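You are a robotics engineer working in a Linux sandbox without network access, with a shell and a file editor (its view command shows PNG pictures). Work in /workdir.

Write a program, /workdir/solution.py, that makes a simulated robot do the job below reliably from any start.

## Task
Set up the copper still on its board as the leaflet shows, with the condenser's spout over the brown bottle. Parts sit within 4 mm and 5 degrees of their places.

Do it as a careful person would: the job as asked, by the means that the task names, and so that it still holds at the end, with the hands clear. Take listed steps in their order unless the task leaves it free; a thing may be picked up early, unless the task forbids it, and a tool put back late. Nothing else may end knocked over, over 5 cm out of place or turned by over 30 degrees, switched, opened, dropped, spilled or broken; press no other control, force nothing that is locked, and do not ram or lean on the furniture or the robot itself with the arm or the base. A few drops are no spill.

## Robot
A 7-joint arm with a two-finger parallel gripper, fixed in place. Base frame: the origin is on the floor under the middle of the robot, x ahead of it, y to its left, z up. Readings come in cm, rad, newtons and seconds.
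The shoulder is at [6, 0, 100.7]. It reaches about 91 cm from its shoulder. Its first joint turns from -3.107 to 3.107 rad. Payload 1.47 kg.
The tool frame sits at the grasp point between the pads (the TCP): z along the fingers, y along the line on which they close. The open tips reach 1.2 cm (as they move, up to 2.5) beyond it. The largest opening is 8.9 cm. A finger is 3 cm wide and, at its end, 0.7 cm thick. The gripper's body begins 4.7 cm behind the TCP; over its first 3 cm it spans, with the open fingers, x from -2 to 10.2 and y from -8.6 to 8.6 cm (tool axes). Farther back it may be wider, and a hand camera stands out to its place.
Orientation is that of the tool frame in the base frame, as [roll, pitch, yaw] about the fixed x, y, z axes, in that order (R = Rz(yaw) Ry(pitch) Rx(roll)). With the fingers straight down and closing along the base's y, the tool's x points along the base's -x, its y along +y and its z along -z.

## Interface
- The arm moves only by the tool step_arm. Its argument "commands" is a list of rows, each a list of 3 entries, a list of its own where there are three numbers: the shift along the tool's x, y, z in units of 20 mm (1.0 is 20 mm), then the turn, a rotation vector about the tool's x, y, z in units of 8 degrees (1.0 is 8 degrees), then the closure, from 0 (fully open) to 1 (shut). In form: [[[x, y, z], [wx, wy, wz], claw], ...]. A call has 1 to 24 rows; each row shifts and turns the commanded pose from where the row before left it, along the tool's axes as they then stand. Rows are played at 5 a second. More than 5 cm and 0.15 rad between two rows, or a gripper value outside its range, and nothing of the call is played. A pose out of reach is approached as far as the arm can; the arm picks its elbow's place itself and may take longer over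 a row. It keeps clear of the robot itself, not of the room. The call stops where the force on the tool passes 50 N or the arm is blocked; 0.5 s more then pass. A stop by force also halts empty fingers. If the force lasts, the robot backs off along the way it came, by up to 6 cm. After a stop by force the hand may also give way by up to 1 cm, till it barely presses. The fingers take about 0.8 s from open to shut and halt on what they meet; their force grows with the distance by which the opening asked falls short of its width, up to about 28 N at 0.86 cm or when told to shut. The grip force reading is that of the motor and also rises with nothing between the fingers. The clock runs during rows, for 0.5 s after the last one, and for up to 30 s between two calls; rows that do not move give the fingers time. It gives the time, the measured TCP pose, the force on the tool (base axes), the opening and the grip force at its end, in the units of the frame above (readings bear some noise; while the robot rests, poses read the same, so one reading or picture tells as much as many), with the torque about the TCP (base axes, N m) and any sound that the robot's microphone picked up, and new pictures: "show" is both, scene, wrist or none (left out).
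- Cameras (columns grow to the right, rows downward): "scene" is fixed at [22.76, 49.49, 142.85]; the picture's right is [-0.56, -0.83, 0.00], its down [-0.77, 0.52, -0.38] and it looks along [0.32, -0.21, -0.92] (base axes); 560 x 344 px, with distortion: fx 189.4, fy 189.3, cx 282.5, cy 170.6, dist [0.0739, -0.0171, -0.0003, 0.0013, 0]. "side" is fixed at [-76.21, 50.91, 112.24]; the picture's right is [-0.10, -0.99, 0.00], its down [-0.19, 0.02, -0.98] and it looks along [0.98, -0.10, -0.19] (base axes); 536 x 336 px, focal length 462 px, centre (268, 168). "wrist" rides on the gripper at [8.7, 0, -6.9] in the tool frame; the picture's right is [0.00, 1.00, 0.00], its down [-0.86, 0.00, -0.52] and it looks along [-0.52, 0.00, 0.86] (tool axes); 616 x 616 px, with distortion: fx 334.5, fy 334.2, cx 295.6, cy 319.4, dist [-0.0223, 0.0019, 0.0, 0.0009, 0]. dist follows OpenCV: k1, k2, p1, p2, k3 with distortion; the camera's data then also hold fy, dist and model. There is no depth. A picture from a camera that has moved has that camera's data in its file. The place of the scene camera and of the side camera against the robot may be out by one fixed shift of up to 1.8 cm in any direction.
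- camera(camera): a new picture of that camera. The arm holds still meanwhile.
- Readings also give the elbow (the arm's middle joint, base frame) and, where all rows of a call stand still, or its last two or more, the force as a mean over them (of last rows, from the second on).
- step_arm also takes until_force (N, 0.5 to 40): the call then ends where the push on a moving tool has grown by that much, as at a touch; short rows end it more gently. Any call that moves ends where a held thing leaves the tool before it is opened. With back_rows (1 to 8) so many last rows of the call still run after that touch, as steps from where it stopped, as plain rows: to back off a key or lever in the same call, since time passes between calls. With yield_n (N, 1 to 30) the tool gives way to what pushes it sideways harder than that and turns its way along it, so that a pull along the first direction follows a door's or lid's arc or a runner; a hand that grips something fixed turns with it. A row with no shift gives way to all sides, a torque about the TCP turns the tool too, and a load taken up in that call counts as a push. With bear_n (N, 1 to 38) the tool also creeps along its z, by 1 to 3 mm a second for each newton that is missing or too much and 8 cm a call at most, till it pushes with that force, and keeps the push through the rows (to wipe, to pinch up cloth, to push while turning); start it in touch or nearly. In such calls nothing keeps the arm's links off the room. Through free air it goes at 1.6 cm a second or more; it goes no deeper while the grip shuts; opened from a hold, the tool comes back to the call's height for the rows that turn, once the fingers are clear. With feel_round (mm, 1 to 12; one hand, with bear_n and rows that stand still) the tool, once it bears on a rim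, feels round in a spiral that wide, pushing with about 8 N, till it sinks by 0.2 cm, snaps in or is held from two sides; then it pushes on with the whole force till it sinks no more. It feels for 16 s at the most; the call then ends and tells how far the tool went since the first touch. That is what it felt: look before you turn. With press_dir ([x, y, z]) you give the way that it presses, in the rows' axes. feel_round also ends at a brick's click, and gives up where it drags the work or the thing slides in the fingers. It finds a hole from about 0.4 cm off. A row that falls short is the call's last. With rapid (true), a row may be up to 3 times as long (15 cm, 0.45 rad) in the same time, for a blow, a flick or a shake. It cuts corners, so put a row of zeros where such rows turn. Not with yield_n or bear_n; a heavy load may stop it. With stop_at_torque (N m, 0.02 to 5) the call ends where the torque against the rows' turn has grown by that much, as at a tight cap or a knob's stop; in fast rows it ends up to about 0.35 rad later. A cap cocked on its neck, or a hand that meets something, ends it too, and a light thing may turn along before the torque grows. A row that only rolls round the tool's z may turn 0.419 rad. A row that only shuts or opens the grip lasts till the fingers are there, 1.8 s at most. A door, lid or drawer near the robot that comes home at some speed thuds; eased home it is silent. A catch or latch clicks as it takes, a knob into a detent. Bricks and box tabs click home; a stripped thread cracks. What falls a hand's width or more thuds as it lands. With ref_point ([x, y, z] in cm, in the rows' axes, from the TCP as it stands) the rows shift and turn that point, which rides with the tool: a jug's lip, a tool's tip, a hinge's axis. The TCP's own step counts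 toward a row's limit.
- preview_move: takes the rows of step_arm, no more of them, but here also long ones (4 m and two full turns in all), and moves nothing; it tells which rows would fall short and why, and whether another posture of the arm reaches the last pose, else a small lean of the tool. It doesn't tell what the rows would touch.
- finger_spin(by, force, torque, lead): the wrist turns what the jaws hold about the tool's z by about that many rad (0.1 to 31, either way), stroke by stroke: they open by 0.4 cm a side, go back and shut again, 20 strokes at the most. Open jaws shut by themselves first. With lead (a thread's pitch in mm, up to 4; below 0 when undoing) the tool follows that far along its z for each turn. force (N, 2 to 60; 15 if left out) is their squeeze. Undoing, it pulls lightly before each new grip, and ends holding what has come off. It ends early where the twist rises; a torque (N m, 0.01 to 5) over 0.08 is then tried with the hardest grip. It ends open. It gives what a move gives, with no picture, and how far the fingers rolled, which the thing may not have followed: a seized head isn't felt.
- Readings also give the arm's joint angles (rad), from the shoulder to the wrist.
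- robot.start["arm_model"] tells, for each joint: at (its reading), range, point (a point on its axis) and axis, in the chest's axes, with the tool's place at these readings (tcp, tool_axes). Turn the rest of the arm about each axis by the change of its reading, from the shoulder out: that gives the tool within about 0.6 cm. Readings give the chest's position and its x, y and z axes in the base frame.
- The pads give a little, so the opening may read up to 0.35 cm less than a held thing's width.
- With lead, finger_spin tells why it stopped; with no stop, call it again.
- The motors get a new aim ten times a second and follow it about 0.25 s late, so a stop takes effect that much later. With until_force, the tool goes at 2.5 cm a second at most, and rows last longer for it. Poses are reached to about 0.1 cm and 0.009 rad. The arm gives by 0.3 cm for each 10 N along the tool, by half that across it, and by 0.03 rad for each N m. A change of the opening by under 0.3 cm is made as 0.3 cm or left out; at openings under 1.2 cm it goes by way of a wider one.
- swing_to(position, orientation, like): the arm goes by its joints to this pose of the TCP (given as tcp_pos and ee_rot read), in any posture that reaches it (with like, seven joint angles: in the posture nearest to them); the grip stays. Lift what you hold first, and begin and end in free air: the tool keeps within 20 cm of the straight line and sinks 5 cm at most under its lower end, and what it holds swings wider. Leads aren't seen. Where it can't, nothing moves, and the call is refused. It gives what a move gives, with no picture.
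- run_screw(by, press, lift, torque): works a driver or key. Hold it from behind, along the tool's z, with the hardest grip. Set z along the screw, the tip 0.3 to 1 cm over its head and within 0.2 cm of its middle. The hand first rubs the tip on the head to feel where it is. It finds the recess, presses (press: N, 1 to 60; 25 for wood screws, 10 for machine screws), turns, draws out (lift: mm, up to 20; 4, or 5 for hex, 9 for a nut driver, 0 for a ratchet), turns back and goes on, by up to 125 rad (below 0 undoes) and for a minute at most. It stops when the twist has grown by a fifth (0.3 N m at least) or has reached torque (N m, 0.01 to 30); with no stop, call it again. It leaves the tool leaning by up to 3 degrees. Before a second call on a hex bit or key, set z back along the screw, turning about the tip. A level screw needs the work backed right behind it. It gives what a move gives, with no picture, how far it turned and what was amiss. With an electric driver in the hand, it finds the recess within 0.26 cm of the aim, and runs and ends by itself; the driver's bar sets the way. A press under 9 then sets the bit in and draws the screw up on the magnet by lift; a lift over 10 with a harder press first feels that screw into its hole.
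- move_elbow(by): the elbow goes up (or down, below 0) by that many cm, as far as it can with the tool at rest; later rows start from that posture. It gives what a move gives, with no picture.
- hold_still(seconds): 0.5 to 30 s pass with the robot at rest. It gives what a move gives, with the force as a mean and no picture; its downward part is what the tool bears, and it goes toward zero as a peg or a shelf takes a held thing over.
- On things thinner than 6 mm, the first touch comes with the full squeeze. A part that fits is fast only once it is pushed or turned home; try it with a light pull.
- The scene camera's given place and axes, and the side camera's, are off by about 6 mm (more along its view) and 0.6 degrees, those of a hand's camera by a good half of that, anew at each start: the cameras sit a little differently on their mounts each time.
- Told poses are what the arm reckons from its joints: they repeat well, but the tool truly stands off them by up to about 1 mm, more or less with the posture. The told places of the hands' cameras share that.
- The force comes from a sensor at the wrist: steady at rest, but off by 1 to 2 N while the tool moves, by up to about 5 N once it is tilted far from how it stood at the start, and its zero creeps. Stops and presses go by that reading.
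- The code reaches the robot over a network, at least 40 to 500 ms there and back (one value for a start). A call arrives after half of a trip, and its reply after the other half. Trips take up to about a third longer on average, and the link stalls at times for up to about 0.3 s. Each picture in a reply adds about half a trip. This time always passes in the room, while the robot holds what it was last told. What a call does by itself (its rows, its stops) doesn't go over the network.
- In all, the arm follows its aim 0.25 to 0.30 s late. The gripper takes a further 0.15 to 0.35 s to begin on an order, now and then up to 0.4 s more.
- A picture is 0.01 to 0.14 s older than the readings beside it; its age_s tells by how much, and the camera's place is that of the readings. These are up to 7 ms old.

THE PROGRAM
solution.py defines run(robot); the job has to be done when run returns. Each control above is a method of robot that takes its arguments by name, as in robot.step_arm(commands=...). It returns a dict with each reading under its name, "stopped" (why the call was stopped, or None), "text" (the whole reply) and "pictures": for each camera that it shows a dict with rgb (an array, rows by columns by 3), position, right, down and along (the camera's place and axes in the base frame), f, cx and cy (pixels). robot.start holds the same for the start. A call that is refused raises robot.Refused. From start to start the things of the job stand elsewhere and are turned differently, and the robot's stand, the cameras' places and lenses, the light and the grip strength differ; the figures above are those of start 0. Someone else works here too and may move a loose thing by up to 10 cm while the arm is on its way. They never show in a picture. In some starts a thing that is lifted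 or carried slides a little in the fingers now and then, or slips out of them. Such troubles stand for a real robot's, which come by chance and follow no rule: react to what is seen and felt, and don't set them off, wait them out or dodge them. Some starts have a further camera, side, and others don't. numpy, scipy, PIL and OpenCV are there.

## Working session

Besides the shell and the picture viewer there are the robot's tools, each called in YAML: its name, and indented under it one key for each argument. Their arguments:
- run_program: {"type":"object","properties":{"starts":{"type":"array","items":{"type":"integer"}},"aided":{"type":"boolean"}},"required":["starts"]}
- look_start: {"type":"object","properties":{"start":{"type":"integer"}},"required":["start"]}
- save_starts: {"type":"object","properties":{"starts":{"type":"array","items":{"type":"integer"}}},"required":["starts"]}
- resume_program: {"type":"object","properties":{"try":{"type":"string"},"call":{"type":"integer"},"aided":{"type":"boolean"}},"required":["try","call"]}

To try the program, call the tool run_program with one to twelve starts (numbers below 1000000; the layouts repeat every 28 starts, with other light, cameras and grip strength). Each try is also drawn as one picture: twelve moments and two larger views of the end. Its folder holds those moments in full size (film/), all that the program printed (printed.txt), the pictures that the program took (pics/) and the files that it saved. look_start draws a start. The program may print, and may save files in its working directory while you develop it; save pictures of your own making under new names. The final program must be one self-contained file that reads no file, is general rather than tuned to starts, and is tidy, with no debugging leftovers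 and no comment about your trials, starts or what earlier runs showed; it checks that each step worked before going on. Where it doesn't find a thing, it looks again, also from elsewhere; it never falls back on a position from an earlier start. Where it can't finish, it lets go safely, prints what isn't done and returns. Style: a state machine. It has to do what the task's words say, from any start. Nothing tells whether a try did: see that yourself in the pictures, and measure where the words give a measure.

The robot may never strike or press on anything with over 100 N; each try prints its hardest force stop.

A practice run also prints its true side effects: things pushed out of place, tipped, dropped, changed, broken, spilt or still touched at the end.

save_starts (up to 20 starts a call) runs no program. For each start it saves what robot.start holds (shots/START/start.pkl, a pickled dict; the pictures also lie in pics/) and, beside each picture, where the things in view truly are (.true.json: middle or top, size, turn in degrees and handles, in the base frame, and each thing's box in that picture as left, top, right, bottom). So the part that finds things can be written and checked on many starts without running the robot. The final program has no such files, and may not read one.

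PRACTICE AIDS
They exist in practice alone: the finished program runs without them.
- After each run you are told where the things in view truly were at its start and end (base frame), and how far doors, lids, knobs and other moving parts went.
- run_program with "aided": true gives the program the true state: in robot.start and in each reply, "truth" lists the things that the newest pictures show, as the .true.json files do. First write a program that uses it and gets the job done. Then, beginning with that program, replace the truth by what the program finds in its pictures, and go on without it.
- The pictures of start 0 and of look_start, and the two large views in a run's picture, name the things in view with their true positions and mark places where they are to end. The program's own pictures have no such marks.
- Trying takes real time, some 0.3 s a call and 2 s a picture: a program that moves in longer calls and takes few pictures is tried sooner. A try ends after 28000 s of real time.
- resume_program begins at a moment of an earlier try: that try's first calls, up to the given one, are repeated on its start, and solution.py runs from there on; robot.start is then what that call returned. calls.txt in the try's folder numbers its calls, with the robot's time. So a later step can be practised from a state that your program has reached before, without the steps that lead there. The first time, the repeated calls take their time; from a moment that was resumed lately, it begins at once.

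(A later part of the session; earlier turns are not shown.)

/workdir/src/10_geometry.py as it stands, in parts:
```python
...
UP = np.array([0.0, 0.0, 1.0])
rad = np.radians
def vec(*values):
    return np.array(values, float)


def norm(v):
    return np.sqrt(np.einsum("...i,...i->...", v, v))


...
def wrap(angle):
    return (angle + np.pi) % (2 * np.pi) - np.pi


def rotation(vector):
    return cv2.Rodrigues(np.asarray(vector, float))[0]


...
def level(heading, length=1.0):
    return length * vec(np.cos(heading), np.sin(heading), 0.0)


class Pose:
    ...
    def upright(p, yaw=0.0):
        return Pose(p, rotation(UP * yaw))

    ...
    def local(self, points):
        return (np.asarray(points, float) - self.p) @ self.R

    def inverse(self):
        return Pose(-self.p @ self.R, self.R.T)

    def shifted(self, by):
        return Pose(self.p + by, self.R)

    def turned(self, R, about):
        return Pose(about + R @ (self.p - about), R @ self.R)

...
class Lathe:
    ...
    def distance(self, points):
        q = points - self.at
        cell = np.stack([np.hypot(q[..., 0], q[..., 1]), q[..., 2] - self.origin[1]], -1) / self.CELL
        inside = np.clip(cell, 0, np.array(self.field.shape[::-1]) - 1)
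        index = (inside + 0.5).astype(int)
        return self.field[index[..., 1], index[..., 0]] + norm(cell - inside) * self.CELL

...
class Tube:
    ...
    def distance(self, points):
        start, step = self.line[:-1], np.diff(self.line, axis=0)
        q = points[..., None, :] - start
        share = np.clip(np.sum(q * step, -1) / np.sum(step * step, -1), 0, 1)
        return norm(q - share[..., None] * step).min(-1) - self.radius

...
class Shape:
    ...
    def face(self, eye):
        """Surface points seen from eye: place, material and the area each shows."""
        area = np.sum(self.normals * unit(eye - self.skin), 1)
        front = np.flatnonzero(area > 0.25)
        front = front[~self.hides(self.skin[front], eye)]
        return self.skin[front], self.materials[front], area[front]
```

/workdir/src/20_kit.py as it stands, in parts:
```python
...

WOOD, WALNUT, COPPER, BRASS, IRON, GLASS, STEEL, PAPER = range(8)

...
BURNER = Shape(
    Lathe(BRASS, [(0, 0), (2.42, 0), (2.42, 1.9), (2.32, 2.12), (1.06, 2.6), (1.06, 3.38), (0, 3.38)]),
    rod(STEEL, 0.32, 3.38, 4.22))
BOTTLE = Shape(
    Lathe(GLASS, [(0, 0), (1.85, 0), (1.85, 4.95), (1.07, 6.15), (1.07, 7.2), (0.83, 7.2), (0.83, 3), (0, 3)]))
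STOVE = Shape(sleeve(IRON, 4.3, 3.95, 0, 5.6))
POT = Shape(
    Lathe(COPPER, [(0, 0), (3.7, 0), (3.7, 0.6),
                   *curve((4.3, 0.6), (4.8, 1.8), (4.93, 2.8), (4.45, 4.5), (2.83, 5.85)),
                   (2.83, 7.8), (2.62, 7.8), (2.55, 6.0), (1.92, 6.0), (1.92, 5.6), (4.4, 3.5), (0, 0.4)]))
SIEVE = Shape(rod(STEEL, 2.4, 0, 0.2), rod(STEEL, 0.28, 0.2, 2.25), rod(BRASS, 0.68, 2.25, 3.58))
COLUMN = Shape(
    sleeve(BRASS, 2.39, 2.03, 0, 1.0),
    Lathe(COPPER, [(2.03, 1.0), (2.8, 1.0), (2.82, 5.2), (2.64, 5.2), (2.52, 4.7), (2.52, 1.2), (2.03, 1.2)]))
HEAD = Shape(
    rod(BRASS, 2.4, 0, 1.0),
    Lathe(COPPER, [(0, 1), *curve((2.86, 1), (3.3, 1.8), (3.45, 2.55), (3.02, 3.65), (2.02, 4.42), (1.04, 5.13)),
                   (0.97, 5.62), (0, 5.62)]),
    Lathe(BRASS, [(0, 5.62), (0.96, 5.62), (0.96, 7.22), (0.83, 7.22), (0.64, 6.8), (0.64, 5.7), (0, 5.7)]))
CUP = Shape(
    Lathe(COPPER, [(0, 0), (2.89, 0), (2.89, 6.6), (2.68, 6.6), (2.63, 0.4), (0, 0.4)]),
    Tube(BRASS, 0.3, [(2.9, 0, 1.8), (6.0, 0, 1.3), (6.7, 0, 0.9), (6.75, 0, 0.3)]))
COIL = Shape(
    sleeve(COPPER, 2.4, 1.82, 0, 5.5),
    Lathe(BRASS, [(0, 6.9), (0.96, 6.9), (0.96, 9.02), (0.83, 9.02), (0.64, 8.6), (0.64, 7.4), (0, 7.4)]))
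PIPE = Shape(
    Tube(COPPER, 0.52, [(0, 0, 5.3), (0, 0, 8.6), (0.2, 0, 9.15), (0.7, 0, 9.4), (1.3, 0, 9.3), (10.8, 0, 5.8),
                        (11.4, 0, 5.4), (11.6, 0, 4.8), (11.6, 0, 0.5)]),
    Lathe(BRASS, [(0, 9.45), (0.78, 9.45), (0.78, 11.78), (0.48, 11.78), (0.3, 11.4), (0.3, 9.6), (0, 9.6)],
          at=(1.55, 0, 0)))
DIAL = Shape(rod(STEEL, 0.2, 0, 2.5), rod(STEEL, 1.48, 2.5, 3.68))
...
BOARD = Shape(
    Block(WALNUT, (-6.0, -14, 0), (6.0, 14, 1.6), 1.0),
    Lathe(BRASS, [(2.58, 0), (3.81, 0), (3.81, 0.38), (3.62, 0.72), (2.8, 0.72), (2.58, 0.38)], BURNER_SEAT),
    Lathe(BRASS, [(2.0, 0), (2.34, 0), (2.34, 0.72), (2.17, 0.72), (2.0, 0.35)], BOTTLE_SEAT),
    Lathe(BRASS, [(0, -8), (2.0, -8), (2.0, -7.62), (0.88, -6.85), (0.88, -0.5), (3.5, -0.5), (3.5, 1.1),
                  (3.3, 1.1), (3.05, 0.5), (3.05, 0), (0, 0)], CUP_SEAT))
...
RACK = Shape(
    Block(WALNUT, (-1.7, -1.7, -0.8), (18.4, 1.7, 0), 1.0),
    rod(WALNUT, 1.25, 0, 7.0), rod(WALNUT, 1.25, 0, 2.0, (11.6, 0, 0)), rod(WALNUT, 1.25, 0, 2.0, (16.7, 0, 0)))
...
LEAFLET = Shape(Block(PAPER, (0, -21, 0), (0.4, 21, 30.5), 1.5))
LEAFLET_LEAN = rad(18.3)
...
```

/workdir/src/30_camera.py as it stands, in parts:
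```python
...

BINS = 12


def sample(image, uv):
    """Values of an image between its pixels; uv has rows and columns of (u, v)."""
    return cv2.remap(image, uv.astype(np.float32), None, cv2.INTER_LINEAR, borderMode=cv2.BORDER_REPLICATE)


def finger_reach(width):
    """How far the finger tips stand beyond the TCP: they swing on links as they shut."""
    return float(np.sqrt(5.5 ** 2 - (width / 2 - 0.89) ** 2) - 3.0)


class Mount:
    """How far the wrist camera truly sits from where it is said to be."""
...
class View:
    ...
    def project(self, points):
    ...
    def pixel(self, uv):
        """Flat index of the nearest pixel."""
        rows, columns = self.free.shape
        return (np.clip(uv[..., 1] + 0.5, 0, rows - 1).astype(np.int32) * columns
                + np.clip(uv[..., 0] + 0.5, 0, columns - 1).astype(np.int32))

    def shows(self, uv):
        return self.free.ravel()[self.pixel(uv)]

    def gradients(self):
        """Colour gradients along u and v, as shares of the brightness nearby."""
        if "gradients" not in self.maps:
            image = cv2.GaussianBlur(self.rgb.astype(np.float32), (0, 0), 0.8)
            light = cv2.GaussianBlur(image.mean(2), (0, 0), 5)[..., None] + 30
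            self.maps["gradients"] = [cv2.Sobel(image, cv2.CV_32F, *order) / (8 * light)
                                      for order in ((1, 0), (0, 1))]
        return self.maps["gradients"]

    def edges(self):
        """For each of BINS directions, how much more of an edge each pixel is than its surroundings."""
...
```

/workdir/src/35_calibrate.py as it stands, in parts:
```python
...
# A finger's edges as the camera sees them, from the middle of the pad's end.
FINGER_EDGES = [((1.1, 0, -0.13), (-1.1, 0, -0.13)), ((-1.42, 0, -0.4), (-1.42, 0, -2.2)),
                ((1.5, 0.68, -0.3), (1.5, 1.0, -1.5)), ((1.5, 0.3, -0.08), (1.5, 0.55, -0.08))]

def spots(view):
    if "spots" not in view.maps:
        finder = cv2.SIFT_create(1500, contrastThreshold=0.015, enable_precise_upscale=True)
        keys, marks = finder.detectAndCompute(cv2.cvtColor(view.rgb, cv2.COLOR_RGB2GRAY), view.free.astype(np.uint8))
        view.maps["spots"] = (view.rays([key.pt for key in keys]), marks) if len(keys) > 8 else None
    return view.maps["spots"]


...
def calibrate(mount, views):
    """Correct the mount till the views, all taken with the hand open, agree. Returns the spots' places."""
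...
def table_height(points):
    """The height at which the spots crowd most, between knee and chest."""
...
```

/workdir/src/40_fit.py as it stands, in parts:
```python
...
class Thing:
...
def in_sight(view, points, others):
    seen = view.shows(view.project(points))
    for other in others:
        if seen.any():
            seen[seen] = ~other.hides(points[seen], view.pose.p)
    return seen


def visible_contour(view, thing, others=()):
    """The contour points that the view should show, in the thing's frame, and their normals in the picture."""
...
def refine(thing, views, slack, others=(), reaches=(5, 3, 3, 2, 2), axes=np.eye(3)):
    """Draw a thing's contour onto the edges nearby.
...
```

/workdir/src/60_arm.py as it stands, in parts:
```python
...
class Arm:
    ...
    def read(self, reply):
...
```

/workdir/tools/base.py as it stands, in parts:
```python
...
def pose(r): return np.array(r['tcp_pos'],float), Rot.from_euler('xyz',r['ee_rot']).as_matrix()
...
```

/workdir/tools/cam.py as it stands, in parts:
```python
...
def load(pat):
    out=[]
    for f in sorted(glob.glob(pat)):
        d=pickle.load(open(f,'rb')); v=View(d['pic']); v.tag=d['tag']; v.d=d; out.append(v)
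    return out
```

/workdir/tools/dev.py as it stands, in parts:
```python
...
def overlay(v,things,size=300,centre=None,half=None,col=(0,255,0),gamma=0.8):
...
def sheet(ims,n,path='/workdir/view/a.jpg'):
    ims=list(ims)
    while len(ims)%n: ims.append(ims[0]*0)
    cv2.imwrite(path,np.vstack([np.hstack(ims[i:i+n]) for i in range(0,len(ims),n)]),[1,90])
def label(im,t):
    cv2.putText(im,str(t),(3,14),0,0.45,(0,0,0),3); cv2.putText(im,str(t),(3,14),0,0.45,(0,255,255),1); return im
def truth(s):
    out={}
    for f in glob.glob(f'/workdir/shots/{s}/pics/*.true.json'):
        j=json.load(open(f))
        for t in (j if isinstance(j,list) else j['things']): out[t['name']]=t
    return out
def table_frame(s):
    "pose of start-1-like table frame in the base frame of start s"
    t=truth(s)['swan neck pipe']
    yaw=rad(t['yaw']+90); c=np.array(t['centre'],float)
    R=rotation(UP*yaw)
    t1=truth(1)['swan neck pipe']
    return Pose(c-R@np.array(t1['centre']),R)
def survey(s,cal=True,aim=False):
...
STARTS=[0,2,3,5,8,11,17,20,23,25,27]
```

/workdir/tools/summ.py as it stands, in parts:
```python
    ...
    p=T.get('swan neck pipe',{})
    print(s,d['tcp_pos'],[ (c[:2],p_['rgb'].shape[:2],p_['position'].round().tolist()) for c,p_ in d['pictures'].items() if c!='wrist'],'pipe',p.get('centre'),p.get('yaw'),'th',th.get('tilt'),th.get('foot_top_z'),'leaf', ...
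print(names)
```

```bash
cd /workdir; python - <<'E'
s=open('/workdir/src/35_calibrate.py').read()
a=s.index('FINGER_EDGES = ['); b=s.index('def spots')
s=s[:a]+'''FINGER_EDGES = [((1.1, 0, -0.12), (-1.1, 0, -0.12)), ((-1.4, 0, -0.4), (-1.4, 0, -2.2)),
                ((1.5, 0.3, -0.09), (1.5, 0.55, -0.09))]


'''+s[b:]
open('/workdir/src/35_calibrate.py','w').write(s)
E
cat >> tools/dev.py <<'E'
NAMES={'spirit burner':BURNER,'receiver bottle':BOTTLE,'stove ring':STOVE,'copper pot':POT,'herb sieve':SIEVE,'herb column':COLUMN,'onion head':HEAD,'condenser cup':CUP,'cooling coil':COIL,'swan neck pipe':PIPE,'dial thermometer':DIAL}
def true_pose(t):
    n=t['name']; yaw=rad(t['yaw']); c=np.array(t['centre'],float); c[2]=t['foot_top_z'][0]
    if n=='condenser cup': c-=level(yaw,2.05)
    if n=='swan neck pipe': c-=level(yaw,5.8)
    return Pose.upright(c,yaw)
def true_things(s):
    T=truth(s); out={n:Thing(sh,true_pose(T[n])) for n,sh in NAMES.items()}
    out['board']=Thing(BOARD,table_frame(s)@Pose((48.3,-0.44,73))); out['rack']=Thing(RACK,out['swan neck pipe'].pose)
    return out
E
cat > /tmp/a.py <<'E'
exec(open('/workdir/tools/dev.py').read())
rows=[]
for s in STARTS:
    m,V=survey(s,False); calibrate(m,V); np.save(f'tools/mount{s}.npy',m.error); T=true_things(s); B=T['board'].pose
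    G=B(np.array([(x,y,0) for x in np.arange(-21,4,1.) for y in np.arange(-34,35,1.)])); out=[]
    for v in V[3:]:
        im=cv2.GaussianBlur(v.rgb.astype(np.float32),(0,0),1.2).reshape(-1,3)
        ok=in_sight(v,G+UP*.1,T.values()); tab=im[v.pixel(v.project(G[ok]))]
        out.append(np.c_[tab,np.full(len(tab),WOOD)])
        for n,t in T.items():
            if n=='dial thermometer' and s in (0,3,20): continue
            p,mat,ar=t.shape.face(t.pose.local(v.pose.p)); p=t.pose(p); ok=in_sight(v,p,[o for o in T.values() if o is not t])&(ar>0.5)
            out.append(np.c_[im[v.pixel(v.project(p[ok]))],mat[ok]])
    out=np.vstack(out); ref=np.median(out[out[:,3]==WOOD,:3],0); print(s,ref)
    rows.append(np.c_[out,np.tile(ref,(len(out),1)),np.full(len(out),s)])
D=np.vstack(rows); np.save('/tmp/pix.npy',D)
L=np.log((D[:,:3]+8)/(D[:,4:7]+8)); a=L[:,0]-L[:,1]; b=L[:,1]-L[:,2]; l=L[:,1]*.5+L[:,0]*.5
ims=[];ims2=[]
for k,n in enumerate('WOOD WALNUT COPPER BRASS IRON GLASS STEEL'.split()):
    I=D[:,3]==k
    for lst,y,yr in ((ims,b,(-1,2)),(ims2,l,(-2.5,1))):
        H=np.histogram2d(y[I],a[I],bins=(120,76),range=(yr,(-0.4,1.5)))[0]; H=(255*(H/H.max())**.4).astype(np.uint8)[::-1]
        H=cv2.applyColorMap(cv2.resize(H,None,fx=3,fy=3,interpolation=0),cv2.COLORMAP_INFERNO)
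        for x in (0,.5,1): H[:,int((x+.4)/1.9*228)]=90
        for yy in np.arange(-2,2,.5):
            r=int(360-(yy-yr[0])/(yr[1]-yr[0])*360)
            if 0<=r<360: H[r]=160 if yy==0 else 70
        lst.append(label(H,n))
sheet(ims+ims2,7)
E
python /tmp/a.py
```

```text
0 [157.83 137.38  88.51]
2 [142.91 114.11  67.36]
3 [165.56 143.27  96.33]
5 [159.23 136.12  80.25]
8 [143.04 116.97  71.11]
11 [158.99 125.68  69.96]
17 [137.99 115.26  71.06]
20 [157.25 125.88  77.13]
23 [131.98 106.69  60.96]
25 [141.27 112.37  69.01]
27 [154.17 116.77  68.62]
```

View /workdir/view/a.jpg

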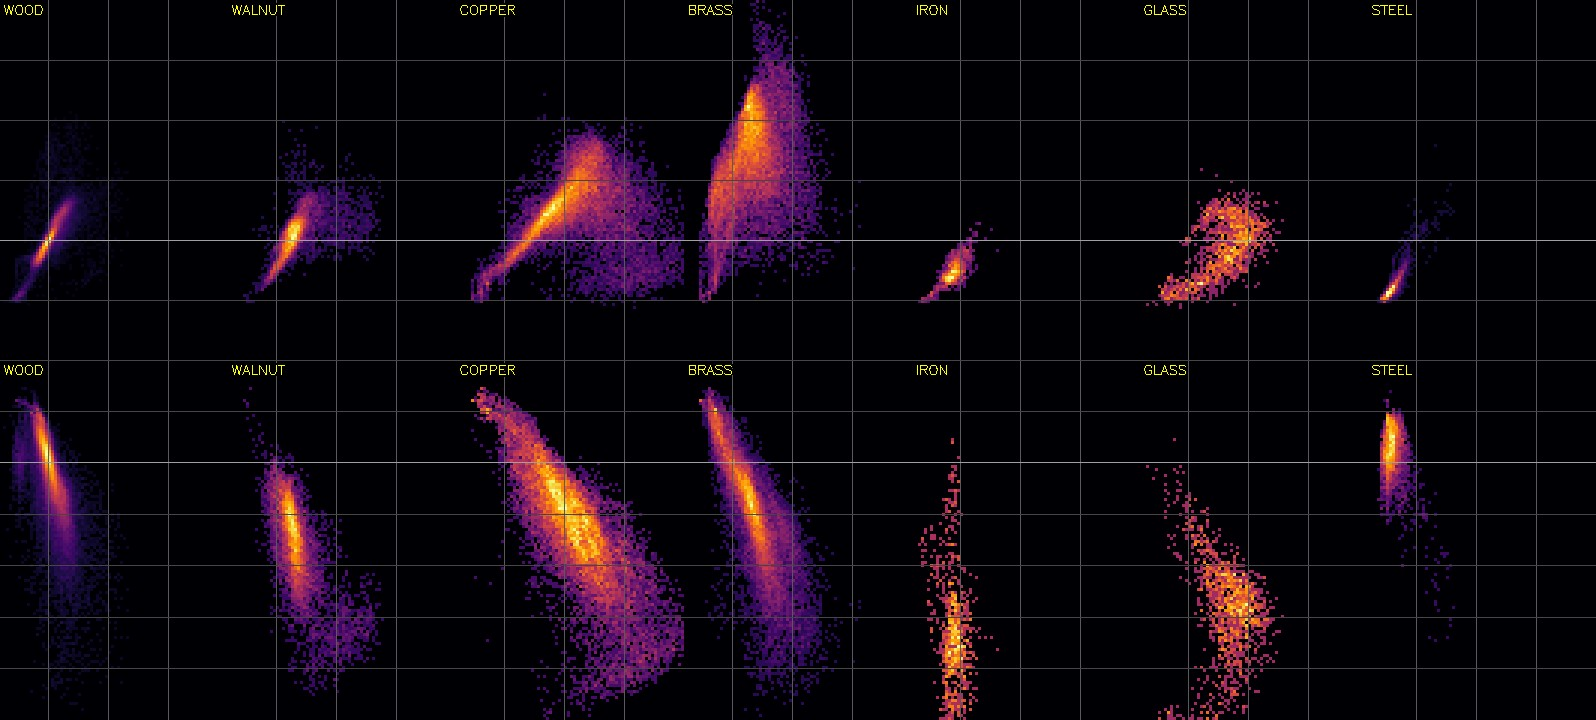

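```bash
cd /workdir; cat > /tmp/a.py <<'E'
import numpy as np
np.set_printoptions(precision=2,suppress=True,linewidth=170)
D=np.load('/tmp/pix.npy'); L=np.log(D[:,:3]+8); a=L[:,0]-L[:,1]; b=L[:,1]-L[:,2]; l=(L[:,0]+L[:,1])/2-5; y=D[:,3].astype(int)
N='WOOD WALNUT COPPER BRASS IRON GLASS STEEL'.split(); P=[]
for k in range(7):
    I=y==k; w=np.ones(I.sum()); A,B,Lg=a[I],b[I],l[I]
    for it in range(20):
        ml=np.average(Lg,weights=w); sl=np.sqrt(np.mean(w*(Lg-ml)**2))
        ca=np.polyfit(Lg-ml,A,1,w=np.sqrt(w)); ra=A-np.polyval(ca,Lg-ml); sa=np.sqrt(np.mean(w*ra**2))
        X=np.c_[np.ones(len(A)),Lg-ml,A-ca[1]]; cb=np.linalg.lstsq(X*np.sqrt(w)[:,None],B*np.sqrt(w),rcond=None)[0]; rb=B-X@cb; sb=np.sqrt(np.mean(w*rb**2))
        w=(4+3)/(4+((Lg-ml)/sl)**2+(ra/sa)**2+(rb/sb)**2)
    P.append([ml,sl,ca[1],ca[0],np.hypot(sa,.03),cb[0],cb[1],cb[2],np.hypot(sb,.05)]); print(N[k],np.round(P[-1],2).tolist())
lik=[]
for ml,sl,a0,ka,sa,b0,kb,kab,sb in np.round(P,2):
    d=((l-ml)/sl)**2+((a-a0-ka*(l-ml))/sa)**2+((b-b0-kb*(l-ml)-kab*(a-a0))/sb)**2
    lik.append((1+d/4)**-3.5/(sl*sa*sb))
lik=np.array(lik).T; post=lik/(lik.sum(1,keepdims=True)+0.3)
for k in range(7): print(N[k].ljust(7),post[y==k].mean(0),'worst start %.2f'%min(post[(y==k)&(D[:,7]==s),k].mean() for s in set(D[:,7])))
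E
python /tmp/a.py
```

```text
WOOD [-0.02, 0.25, 0.19, -0.2, 0.06, 0.46, -0.11, 1.2, 0.07]
WALNUT [-0.75, 0.32, 0.33, -0.18, 0.08, 0.49, 0.15, 1.28, 0.1]
COPPER [-0.57, 0.42, 0.73, -0.45, 0.14, 0.77, 0.34, 1.01, 0.17]
BRASS [-0.43, 0.44, 0.33, -0.3, 0.09, 1.19, 0.46, 2.05, 0.27]
IRON [-1.75, 0.44, 0.14, -0.03, 0.08, 0.19, 0.05, 0.85, 0.08]
GLASS [-1.53, 0.46, 0.53, 0.05, 0.17, 0.43, 0.19, 0.53, 0.15]
STEEL [0.11, 0.17, -0.01, 0.0, 0.05, 0.05, -0.0, 1.06, 0.06]
WOOD    [0.75 0.12 0.02 0.04 0.01 0.01 0.04] worst start 0.65
WALNUT  [0.1  0.64 0.03 0.04 0.04 0.14 0.01] worst start 0.52
COPPER  [0.04 0.03 0.72 0.01 0.   0.1  0.02] worst start 0.68
BRASS   [0.06 0.05 0.03 0.77 0.01 0.05 0.01] worst start 0.69
IRON    [0.02 0.04 0.   0.   0.85 0.06 0.02] worst start 0.72
GLASS   [0.01 0.17 0.02 0.03 0.11 0.63 0.01] worst start 0.51
STEEL   [0.06 0.03 0.   0.01 0.01 0.   0.89] worst start 0.84
```

```bash
cd /workdir; sed -i 's/, STEEL, PAPER = range(8)/, PALE = range(7)/; s/STEEL/PALE/g; s/PAPER/PALE/g' src/20_kit.py
python - <<'E'
s=open('/workdir/src/30_camera.py').read()
s=s.replace('''BINS = 12
''','''BINS = 12

# How each material looks, in logarithms of the colours. Brightness: mean, spread. Red over green: mean,
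# change with brightness, spread. Green over blue: mean, change with brightness, with redness, spread.
PALETTE = np.array([
    [-0.05, 0.27, 0.20, -0.20, 0.06, 0.47, -0.11, 1.2, 0.08],  # WOOD
    [-0.75, 0.32, 0.33, -0.18, 0.08, 0.49, 0.15, 1.3, 0.10],  # WALNUT
    [-0.57, 0.42, 0.73, -0.45, 0.14, 0.77, 0.34, 1.0, 0.17],  # COPPER
    [-0.43, 0.44, 0.33, -0.30, 0.09, 1.19, 0.46, 2.0, 0.27],  # BRASS
    [-1.75, 0.44, 0.14, -0.03, 0.08, 0.19, 0.05, 0.9, 0.08],  # IRON
    [-1.53, 0.46, 0.53, 0.05, 0.17, 0.43, 0.19, 0.5, 0.15],  # GLASS
    [0.05, 0.30, 0.00, 0.00, 0.06, 0.06, 0.00, 1.1, 0.07],  # PALE
], np.float32)
''')
s=s.replace('''    def gradients(self):''','''    def colours(self):
        """For each pixel, how likely each material is."""
        if "colours" not in self.maps:
            r, g, b = np.log(cv2.GaussianBlur(self.rgb.astype(np.float32), (0, 0), 1.2) + 8).reshape(-1, 3).T
            likeness = []
            for light, light_spread, red, red_slope, red_spread, yellow, slope, red_share, spread in PALETTE:
                brighter, redder = (r + g) / 2 - 5 - light, r - g - red
                apart = ((brighter / light_spread) ** 2 + ((redder - red_slope * brighter) / red_spread) ** 2
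                         + ((g - b - yellow - slope * brighter - red_share * redder) / spread) ** 2)
                likeness.append((1 + apart / 4) ** -3.5 / (light_spread * red_spread * spread))
            self.maps["colours"] = (np.stack(likeness, 1) / (sum(likeness)[:, None] + 0.3)).astype(np.float16)
        return self.maps["colours"]

    def gradients(self):''')
open('/workdir/src/30_camera.py','w').write(s)
E
cat > src/50_find.py <<'E'


# ---------------------------------------------------------------------------
# Finding things
# ---------------------------------------------------------------------------

def edge_match(thing, views, others=(), shifts=np.zeros((1, 3))):
    """How well the thing's contour lies on edges, for each shift of the thing."""
    total, count = np.zeros(len(shifts)), 12
    for view in views:
        points, normal = visible_contour(view, thing, others)
        direction = np.round(np.arctan2(normal[:, 1], normal[:, 0]) * BINS / np.pi).astype(int) % BINS
        total += view.edges()[direction, view.pixel(view.project(thing.pose(points) + shifts[:, None]))].sum(1) / 127
        count += len(points)
    return total / count


def colour_match(thing, views, others=()):
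    """How much of the thing's visible face has its own colours."""
    total, count = 0.0, 4.0
    for view in views:
        points, materials, area = thing.shape.face(thing.pose.local(view.pose.p))
        points = thing.pose(points)
        area = area * in_sight(view, points, others)
        total += area @ view.colours()[view.pixel(view.project(points)), materials]
        count += area.sum()
    return total / count


def match(thing, views, others=()):
    return float(np.sqrt(max(edge_match(thing, views, others)[0], 0) * colour_match(thing, views, others)))


def snap(thing, views, slack, others=(), span=(1.2, 1.2, 0), step=0.2):
    """Shift a thing within span to where its contour matches best, then refine it."""
    shifts = np.array(list(itertools.product(*[np.arange(-half, half + 0.01, step) for half in span])))
    best = shifts[edge_match(thing, views, others, shifts).argmax()]
    return refine(Thing(thing.shape, thing.pose.shifted(best)), views, slack, others)


def spins(pose, count):
    return [Pose.upright((0, 0, 0), yaw) @ pose for yaw in np.arange(count) * 2 * np.pi / count]


def leaning(shape, lean, lift=0.0):
    """The shape's pose when it leans by that much and touches the ground, with its middle over the origin."""
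    pose = Pose(R=rotation(vec(0, lean, 0)))
    return pose.shifted(-pose(shape.centre) * [1, 1, 0] + UP * (lift - pose(shape.skin)[:, 2].min()))


class Evidence:
    """Cells in a box above the table, and how much each looks like each material from all sides."""

    def __init__(self, views, frame, low, high, cell, hiders=()):
        self.frame, self.low, self.cell = frame, vec(*low), cell
        ticks = [np.arange(a, b, cell) for a, b in zip(low, high)]
        cells = frame(np.stack(np.meshgrid(*ticks, indexing="ij"), -1))
        total, count = np.float32(0.5 * np.log(0.1)), 0.5
        for view in views:
            uv = view.project(cells)
            seen = view.shows(uv)[..., None]
            total = total + np.log(view.colours()[view.pixel(uv)].astype(np.float32) + 0.1) * seen
            count = count + seen
        likeness = np.exp(total / count) - 0.1
        for thing in hiders:
            likeness[thing.distance(cells, 0.6) < 0.5] = 0
        self.likeness = np.ascontiguousarray(likeness.transpose(3, 2, 0, 1), np.float32)

    @staticmethod
    def probes(shape):
        """Points that should have the shape's colours (weight above 0) and points round it that should not."""
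        rows = []
        for material in np.unique(shape.materials):
            own = np.flatnonzero(shape.materials == material)
            share = np.sqrt(len(own))
            for offset, weight in ((-0.2, 1.0), (1.4, -0.5)):
                points = shape.skin[own] + offset * shape.normals[own]
                if weight < 0:
                    points = points[shape.distance(points, 1.3) > 1.2]
                points = np.random.default_rng(0).permutation(points)[:50]
                rows += [(*point, material, weight * share / len(points)) for point in points]
        rows = np.array(rows)
        return rows[:, :3], rows[:, 3].astype(int), rows[:, 4] / np.maximum(rows[:, 4], 0).sum()

    def candidates(self, shape, rests, count):
        """The likeliest things of that shape, each in one of the resting poses."""
        points, materials, weights = self.probes(shape)
        levels, rows, columns = self.likeness.shape[1:]
        rim = int(max(norm(rest(points)).max() for rest in rests) / self.cell) + 2
        padded = np.pad(self.likeness, ((0, 0), (0, 0), (rim, rim), (rim, rim)))
        scores = np.zeros((len(rests), rows, columns), np.float32)
        for score, rest in zip(scores, rests):
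            cells = np.round((rest(points) - UP * self.low[2]) / self.cell).astype(int) + [rim, rim, 0]
            for (i, j, k), material, weight in zip(cells, materials, weights.astype(np.float32)):
                score += weight * padded[material, np.clip(k, 0, levels - 1), i:i + rows, j:j + columns]
        found, reach = [], int(np.ceil(1.6 / self.cell))
        while len(found) < count and scores.max() > (0.45 * found[0][0] if found else 0.02):
            r, i, j = np.unravel_index(scores.argmax(), scores.shape)
            pose = self.frame @ rests[r].shifted(vec(*(self.low[:2] + self.cell * vec(i, j)), 0))
            found.append((scores[r, i, j], Thing(shape, pose)))
            alike = [np.trace(rest.R.T @ rests[r].R) > 1 + 2 * np.cos(rad(35)) for rest in rests]
            scores[alike, max(i - reach, 0):i + reach + 1, max(j - reach, 0):j + reach + 1] = 0
        return [thing for _, thing in found]
E
cat > /tmp/a.py <<'E'
exec(open('/workdir/tools/dev.py').read())
for s in STARTS+[14]:
    m,V=survey(s,False); V=V[:3]; t=time.time(); h=table_height(calibrate(m,V)); T=true_things(s); t1=time.time()
    ev=Evidence(V,Pose((0,0,h)),(0,-45,0),(85,75,11.5),0.9); C=ev.candidates(BOARD,spins(Pose(),60),4); t2=time.time()
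    out=[]
    for c in C:
        r=snap(c,V,(1,1,.7,0,0,.06),span=(1.2,1.2,0),step=0.3); d=T['board'].pose.inverse()@r.pose
        out.append('%s %.0f e%.2f c%.2f'%(d.p.round(1),np.degrees(d.yaw),edge_match(r,V)[0],colour_match(r,V)))
    print(s,'h%.1f'%h,' | '.join(out),'%.1f %.1f %.1f'%(t1-t,t2-t1,time.time()-t2))
E
python /tmp/a.py
```

```text
0 h73.0 [ 0.3  0.  -0. ] -0 e0.38 c0.69 | [ 0.1 -8.4  0.1] 178 e0.14 c0.47 | [-3.3 -6.4  0.1] 122 e0.14 c0.42 | [ 3.5 -1.5  0.1] -51 e0.15 c0.45 0.3 0.2 0.4
2 h72.9 [ 0.3  0.1 -0.3] -0 e0.37 c0.78 | [ 0.1 -8.3 -0.2] 178 e0.13 c0.52 | [ 1.4 -7.9 -0.4] -170 e0.08 c0.49 | [ 0.7 -7.1 -0.3] 141 e0.02 c0.33 0.3 0.2 0.5
3 h73.0 [ 0.3  0.1 -0.3] -0 e0.35 c0.83 | [-0.2 -8.3 -0.2] 174 e0.14 c0.58 | [ 2.7 -0.7 -0.1] -37 e0.14 c0.48 | [ 1.6 -8.1 -0.2] -161 e0.14 c0.57 0.3 0.2 0.5
5 h73.5 [0.  0.1 0. ] 0 e0.37 c0.64 | [ 0.4 -8.2  0.2] -175 e0.13 c0.45 | [ -0.1 -11.    0.5] 166 e0.02 c0.32 | [ 2.2 -0.5  0. ] -32 e0.15 c0.46 0.3 0.2 0.5
8 h73.1 [ 0.1  0.  -0.2] -0 e0.38 c0.69 | [ 0.4 -8.4 -0.1] -176 e0.15 c0.49 | [-3.8 -2.5  0.1] 64 e0.18 c0.47 | [ 4.2 -3.  -0.1] -74 e0.16 c0.44 0.3 0.2 0.5
11 h73.2 [-0.1  0.1 -0.1] 0 e0.36 c0.57 | [-4.1 -0.1  0.3] 20 e0.10 c0.31 | [ 0.5 -8.3 -0.1] -171 e0.12 c0.41 | [-4.2 -3.2 -0. ] 76 e0.14 c0.34 0.3 0.2 0.5
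17 h72.6 [ 0.2  0.1 -0.4] 0 e0.38 c0.70 | [ 3.7 -1.8 -0.3] -57 e0.16 c0.43 | [-2.  -0.5 -0.3] 32 e0.15 c0.52 | [ 4.3 -5.1 -0.3] -104 e0.15 c0.43 0.3 0.2 0.5
20 h73.0 [ 0.2  0.1 -0.2] -0 e0.41 c0.58 | [-0.4 -8.4 -0. ] 171 e0.16 c0.38 | [-3.3 -6.4 -0.1] 124 e0.19 c0.38 | [-4.3 -4.1 -0.4] 82 e0.07 c0.38 0.3 0.2 0.5
23 h74.7 [0.1 0.2 1. ] -1 e0.32 c0.70 | [-1.6  3.9  2. ] 4 e0.03 c0.38 | [ 0.1 -8.9  1. ] -177 e0.12 c0.47 | [-4.4 -4.1  1.3] 77 e0.10 c0.44 0.3 0.2 0.5
25 h73.3 [-0.  -0.  -0.2] 0 e0.38 c0.69 | [ 1.1 -8.2 -0.1] -164 e0.13 c0.46 | [-3.5 -1.7 -0. ] 54 e0.16 c0.49 | [ 1.8 -0.3  0.2] -39 e0.01 c0.41 0.3 0.2 0.5
27 h72.8 [-0.3  0.  -0.3] -4 e0.18 c0.61 | [ 1.  -8.3 -0. ] -168 e0.16 c0.46 | [-0.1  0.6 -0.1] 179 e0.04 c0.31 | [ 1.8  0.2 -0.4] -30 e0.04 c0.38 0.3 0.2 0.5
14 h72.6 [ 0.4  0.2 -0.2] -0 e0.40 c0.76 | [ 1.2  3.2 -0.5] -38 e0.02 c0.31 | [-0.3 -8.1 -0.1] 172 e0.15 c0.49 | [-3.2 -6.2 -0.1] 122 e0.15 c0.42 0.3 0.2 0.4
```

```bash
cd /workdir; python - <<'E'
s=open('/workdir/src/50_find.py').read()
a=s.index('def snap'); b=s.index('def spins')
s=s[:a]+'''def snap(thing, views, slack, others=(), span=(1.0, 1.0, 0), step=0.2, turns=(0,)):
    """Shift a thing within span and turn it to where its contour matches best, then refine it."""
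    shifts = np.array(list(itertools.product(*[np.arange(-half, half + 0.01, step) for half in span])))
    poses = [thing.pose.turned(rotation(UP * turn), thing.pose.p) for turn in turns]
    scores = np.array([edge_match(Thing(thing.shape, pose), views, others, shifts) for pose in poses])
    turn, shift = np.unravel_index(scores.argmax(), scores.shape)
    return refine(Thing(thing.shape, poses[turn].shifted(shifts[shift])), views, slack, others)


'''+s[b:]
open('/workdir/src/50_find.py','w').write(s)
E
cat > /tmp/a.py <<'E'
exec(open('/workdir/tools/dev.py').read())
for s in STARTS:
    m,V=survey(s); V=V[3:]; T=true_things(s); t=time.time()
    B=snap(T['board'],V,(1,1,.7,0,0,.06),span=(.6,.6,.3),step=.3); d=T['board'].pose.inverse()@B.pose
    ev=Evidence(V,B.pose,(-25,-39,0),(22,39,12.5),0.6,[B]); t1=time.time(); out=[]
    for n,sh in NAMES.items():
        rests=spins(Pose(),24) if sh is CUP else spins(Pose((0,0,.8)),60) if sh is PIPE else [Pose()]
        C=ev.candidates(sh,rests,5); R=[]
        for c in C:
            r=snap(c,V,(.5,.5,0,0,0,.1*(len(rests)>1)),[B],turns=rad([-6,0,6]) if sh is CUP else rad([-3,0,3]) if sh is PIPE else (0,))
            R.append((match(r,V,[B]),norm(r.pose.p-T[n].pose.p),abs(wrap(r.pose.yaw-T[n].pose.yaw))*(len(rests)>1)))
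        good=[(x[0],i,x[1]) for i,x in enumerate(R) if x[1]<0.6 and x[2]<.1]; bad=[x[0] for x in R if not(x[1]<0.6 and x[2]<.1)]
        g=max(good,default=(0,9,9))
        out.append('%s %2d/%2d#%d'%(n.split()[-1][:4],100*g[0],100*max(bad,default=0),g[1]))
    print('%2d'%s,*out,'%.0f %.0f'%(t1-t,time.time()-t1),d.p.round(1))
E
python /tmp/a.py
```

```text
 0 burn 48/14#0 bott 43/21#1 ring 56/ 0#0 pot 53/14#0 siev 64/20#0 colu  0/31#9 head 51/23#0 cup  0/36#9 coil 47/19#0 pipe 40/20#0 ther  0/28#9 1 3 [ 0.1  0.1 -0. ]
 2 burn 51/ 0#0 bott 43/16#2 ring 56/ 0#0 pot 53/14#0 siev 65/18#0 colu 54/26#0 head 52/23#0 cup  0/18#9 coil 46/21#1 pipe 40/20#0 ther 57/24#1 1 3 [0.1 0.  0. ]
 3 burn 48/ 0#0 bott 38/14#3 ring 51/ 0#0 pot 51/14#0 siev 57/21#0 colu 54/30#0 head 50/19#0 cup  0/33#9 coil 44/20#0 pipe 38/19#0 ther  0/27#9 1 3 [ 0.1  0.2 -0. ]
 5 burn 52/17#0 bott 42/14#2 ring 54/ 0#0 pot 51/13#0 siev 61/17#0 colu 49/29#4 head 47/21#0 cup  0/34#9 coil 48/20#0 pipe 38/22#0 ther 66/27#1 1 3 [ 0.  0. -0.]
 8 burn 57/ 0#0 bott 44/13#0 ring 60/ 0#0 pot 53/16#0 siev 64/16#0 colu  0/31#9 head 52/18#0 cup 52/22#0 coil 47/16#0 pipe 41/23#0 ther  0/26#9 1 3 [-0.   0.  -0.1]
11 burn 42/13#0 bott 44/18#0 ring 52/ 0#0 pot 51/14#0 siev 60/12#2 colu 51/29#0 head 47/24#0 cup  0/33#9 coil 47/21#0 pipe 38/18#0 ther 58/21#0 1 3 [-0.1 -0.1 -0.1]
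17 burn 56/ 0#0 bott 49/15#0 ring 60/ 0#0 pot 53/15#0 siev 63/18#0 colu 52/31#3 head 47/22#0 cup 52/34#0 coil 41/15#1 pipe 40/18#0 ther  0/29#9 1 3 [-0.1  0.  -0.2]
20 burn 51/12#0 bott 48/14#0 ring 58/ 0#0 pot 54/15#0 siev 63/16#0 colu 58/30#0 head 52/22#0 cup 53/36#0 coil 45/21#0 pipe 41/24#0 ther  0/26#9 1 3 [ 0.1 -0.   0. ]
23 burn 58/ 0#0 bott 47/16#0 ring 59/ 0#0 pot 53/13#0 siev 63/21#0 colu 51/33#4 head 51/23#0 cup  0/34#9 coil 43/16#1 pipe 39/23#0 ther 64/28#4 1 3 [ 0.2  0.1 -0. ]
25 burn 54/ 0#0 bott 45/16#0 ring 58/ 0#0 pot 53/14#0 siev 61/16#0 colu 53/25#3 head 49/26#0 cup  0/19#9 coil 43/22#1 pipe 40/19#0 ther 67/23#0 1 3 [-0.1 -0.1 -0.1]
27 burn 52/12#0 bott 52/15#0 ring 54/ 0#0 pot 50/11#0 siev 61/17#0 colu  0/21#9 head 52/21#0 cup  0/25#9 coil 38/20#1 pipe 40/22#0 ther 63/18#0 1 3 [ 0.   0.1 -0.1]
```

```bash
cd /workdir; cat > /tmp/a.py <<'E'
exec(open('/workdir/tools/dev.py').read())
for s in range(28):
    t=truth(s).get('still leaflet')
    if t:
        B=table_frame(s)@Pose((48.3,-0.44,73)); print(s,B.local(t['centre']),round(np.degrees(wrap(rad(t['yaw'])-B.yaw))),t['size'],end=' | ')
ims=[]
for s in (0,5,27):
    m,V=survey(s); T=true_things(s); B=T['board'].pose
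    L=Thing(LEAFLET,B@Pose((6.4,-10.5,0),rotation(vec(0,LEAFLET_LEAN,0))))
    r=snap(L,V,(.5,.5,0,0,0,.03),[T['board']],span=(1.6,4,0),step=.25,turns=rad(np.arange(-4,5,1)))
    print(s,B.local(r.centre),np.degrees(wrap(r.pose.yaw-B.yaw)),edge_match(r,V,[T['board']]))
    for i in (1,3,5,9): ims.append(overlay(V[i],[(LEAFLET,r.pose)],400,(308,308),308))
sheet(ims,4)
E
python /tmp/a.py
```

```text
1 [ 13.3  -10.56  14.5 ] -90 [42.0, 13.6, 29.0] | 2 [13.21 -8.85 14.5 ] -90 [42.0, 13.6, 29.0] | 3 [ 14.4  -12.56  14.5 ] -90 [42.0, 13.6, 29.0] | 4 [ 13.92 -11.12  14.5 ] -91 [42.0, 13.6, 29.0] | 9 [ 14.13 -13.02  14.5 ] -89 [42.0, 13.6, 29.0] | 10 [ 13.49 -10.83  14.5 ] -90 [42.0, 13.6, 29.0] | 11 [ 14.27 -12.6   14.5 ] -90 [42.0, 13.6, 29.0] | 16 [ 14.34 -12.53  14.5 ] -90 [42.0, 13.6, 29.0] | 17 [ 14.34 -12.67  14.5 ] -90 [42.0, 13.6, 29.0] | 20 [ 14.34 -12.53  14.5 ] -92 [42.0, 13.6, 29.0] | 25 [ 13.77 -12.67  14.5 ] -89 [42.0, 13.6, 29.0] | 26 [ 14.41 -12.6   14.5 ] -90 [42.0, 13.6, 29.0] | 27 [ 14.4  -12.56  14.5 ] -90 [42.0, 13.6, 29.0] | 0 [ 10.97 -13.18  14.42] -0.6540302023278478 [0.25]
5 [ 11.78 -12.12  14.42] -1.7073105338583883 [0.25]
27 [ 12.68 -12.67  14.42] -0.10014016916852585 [0.31]
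```

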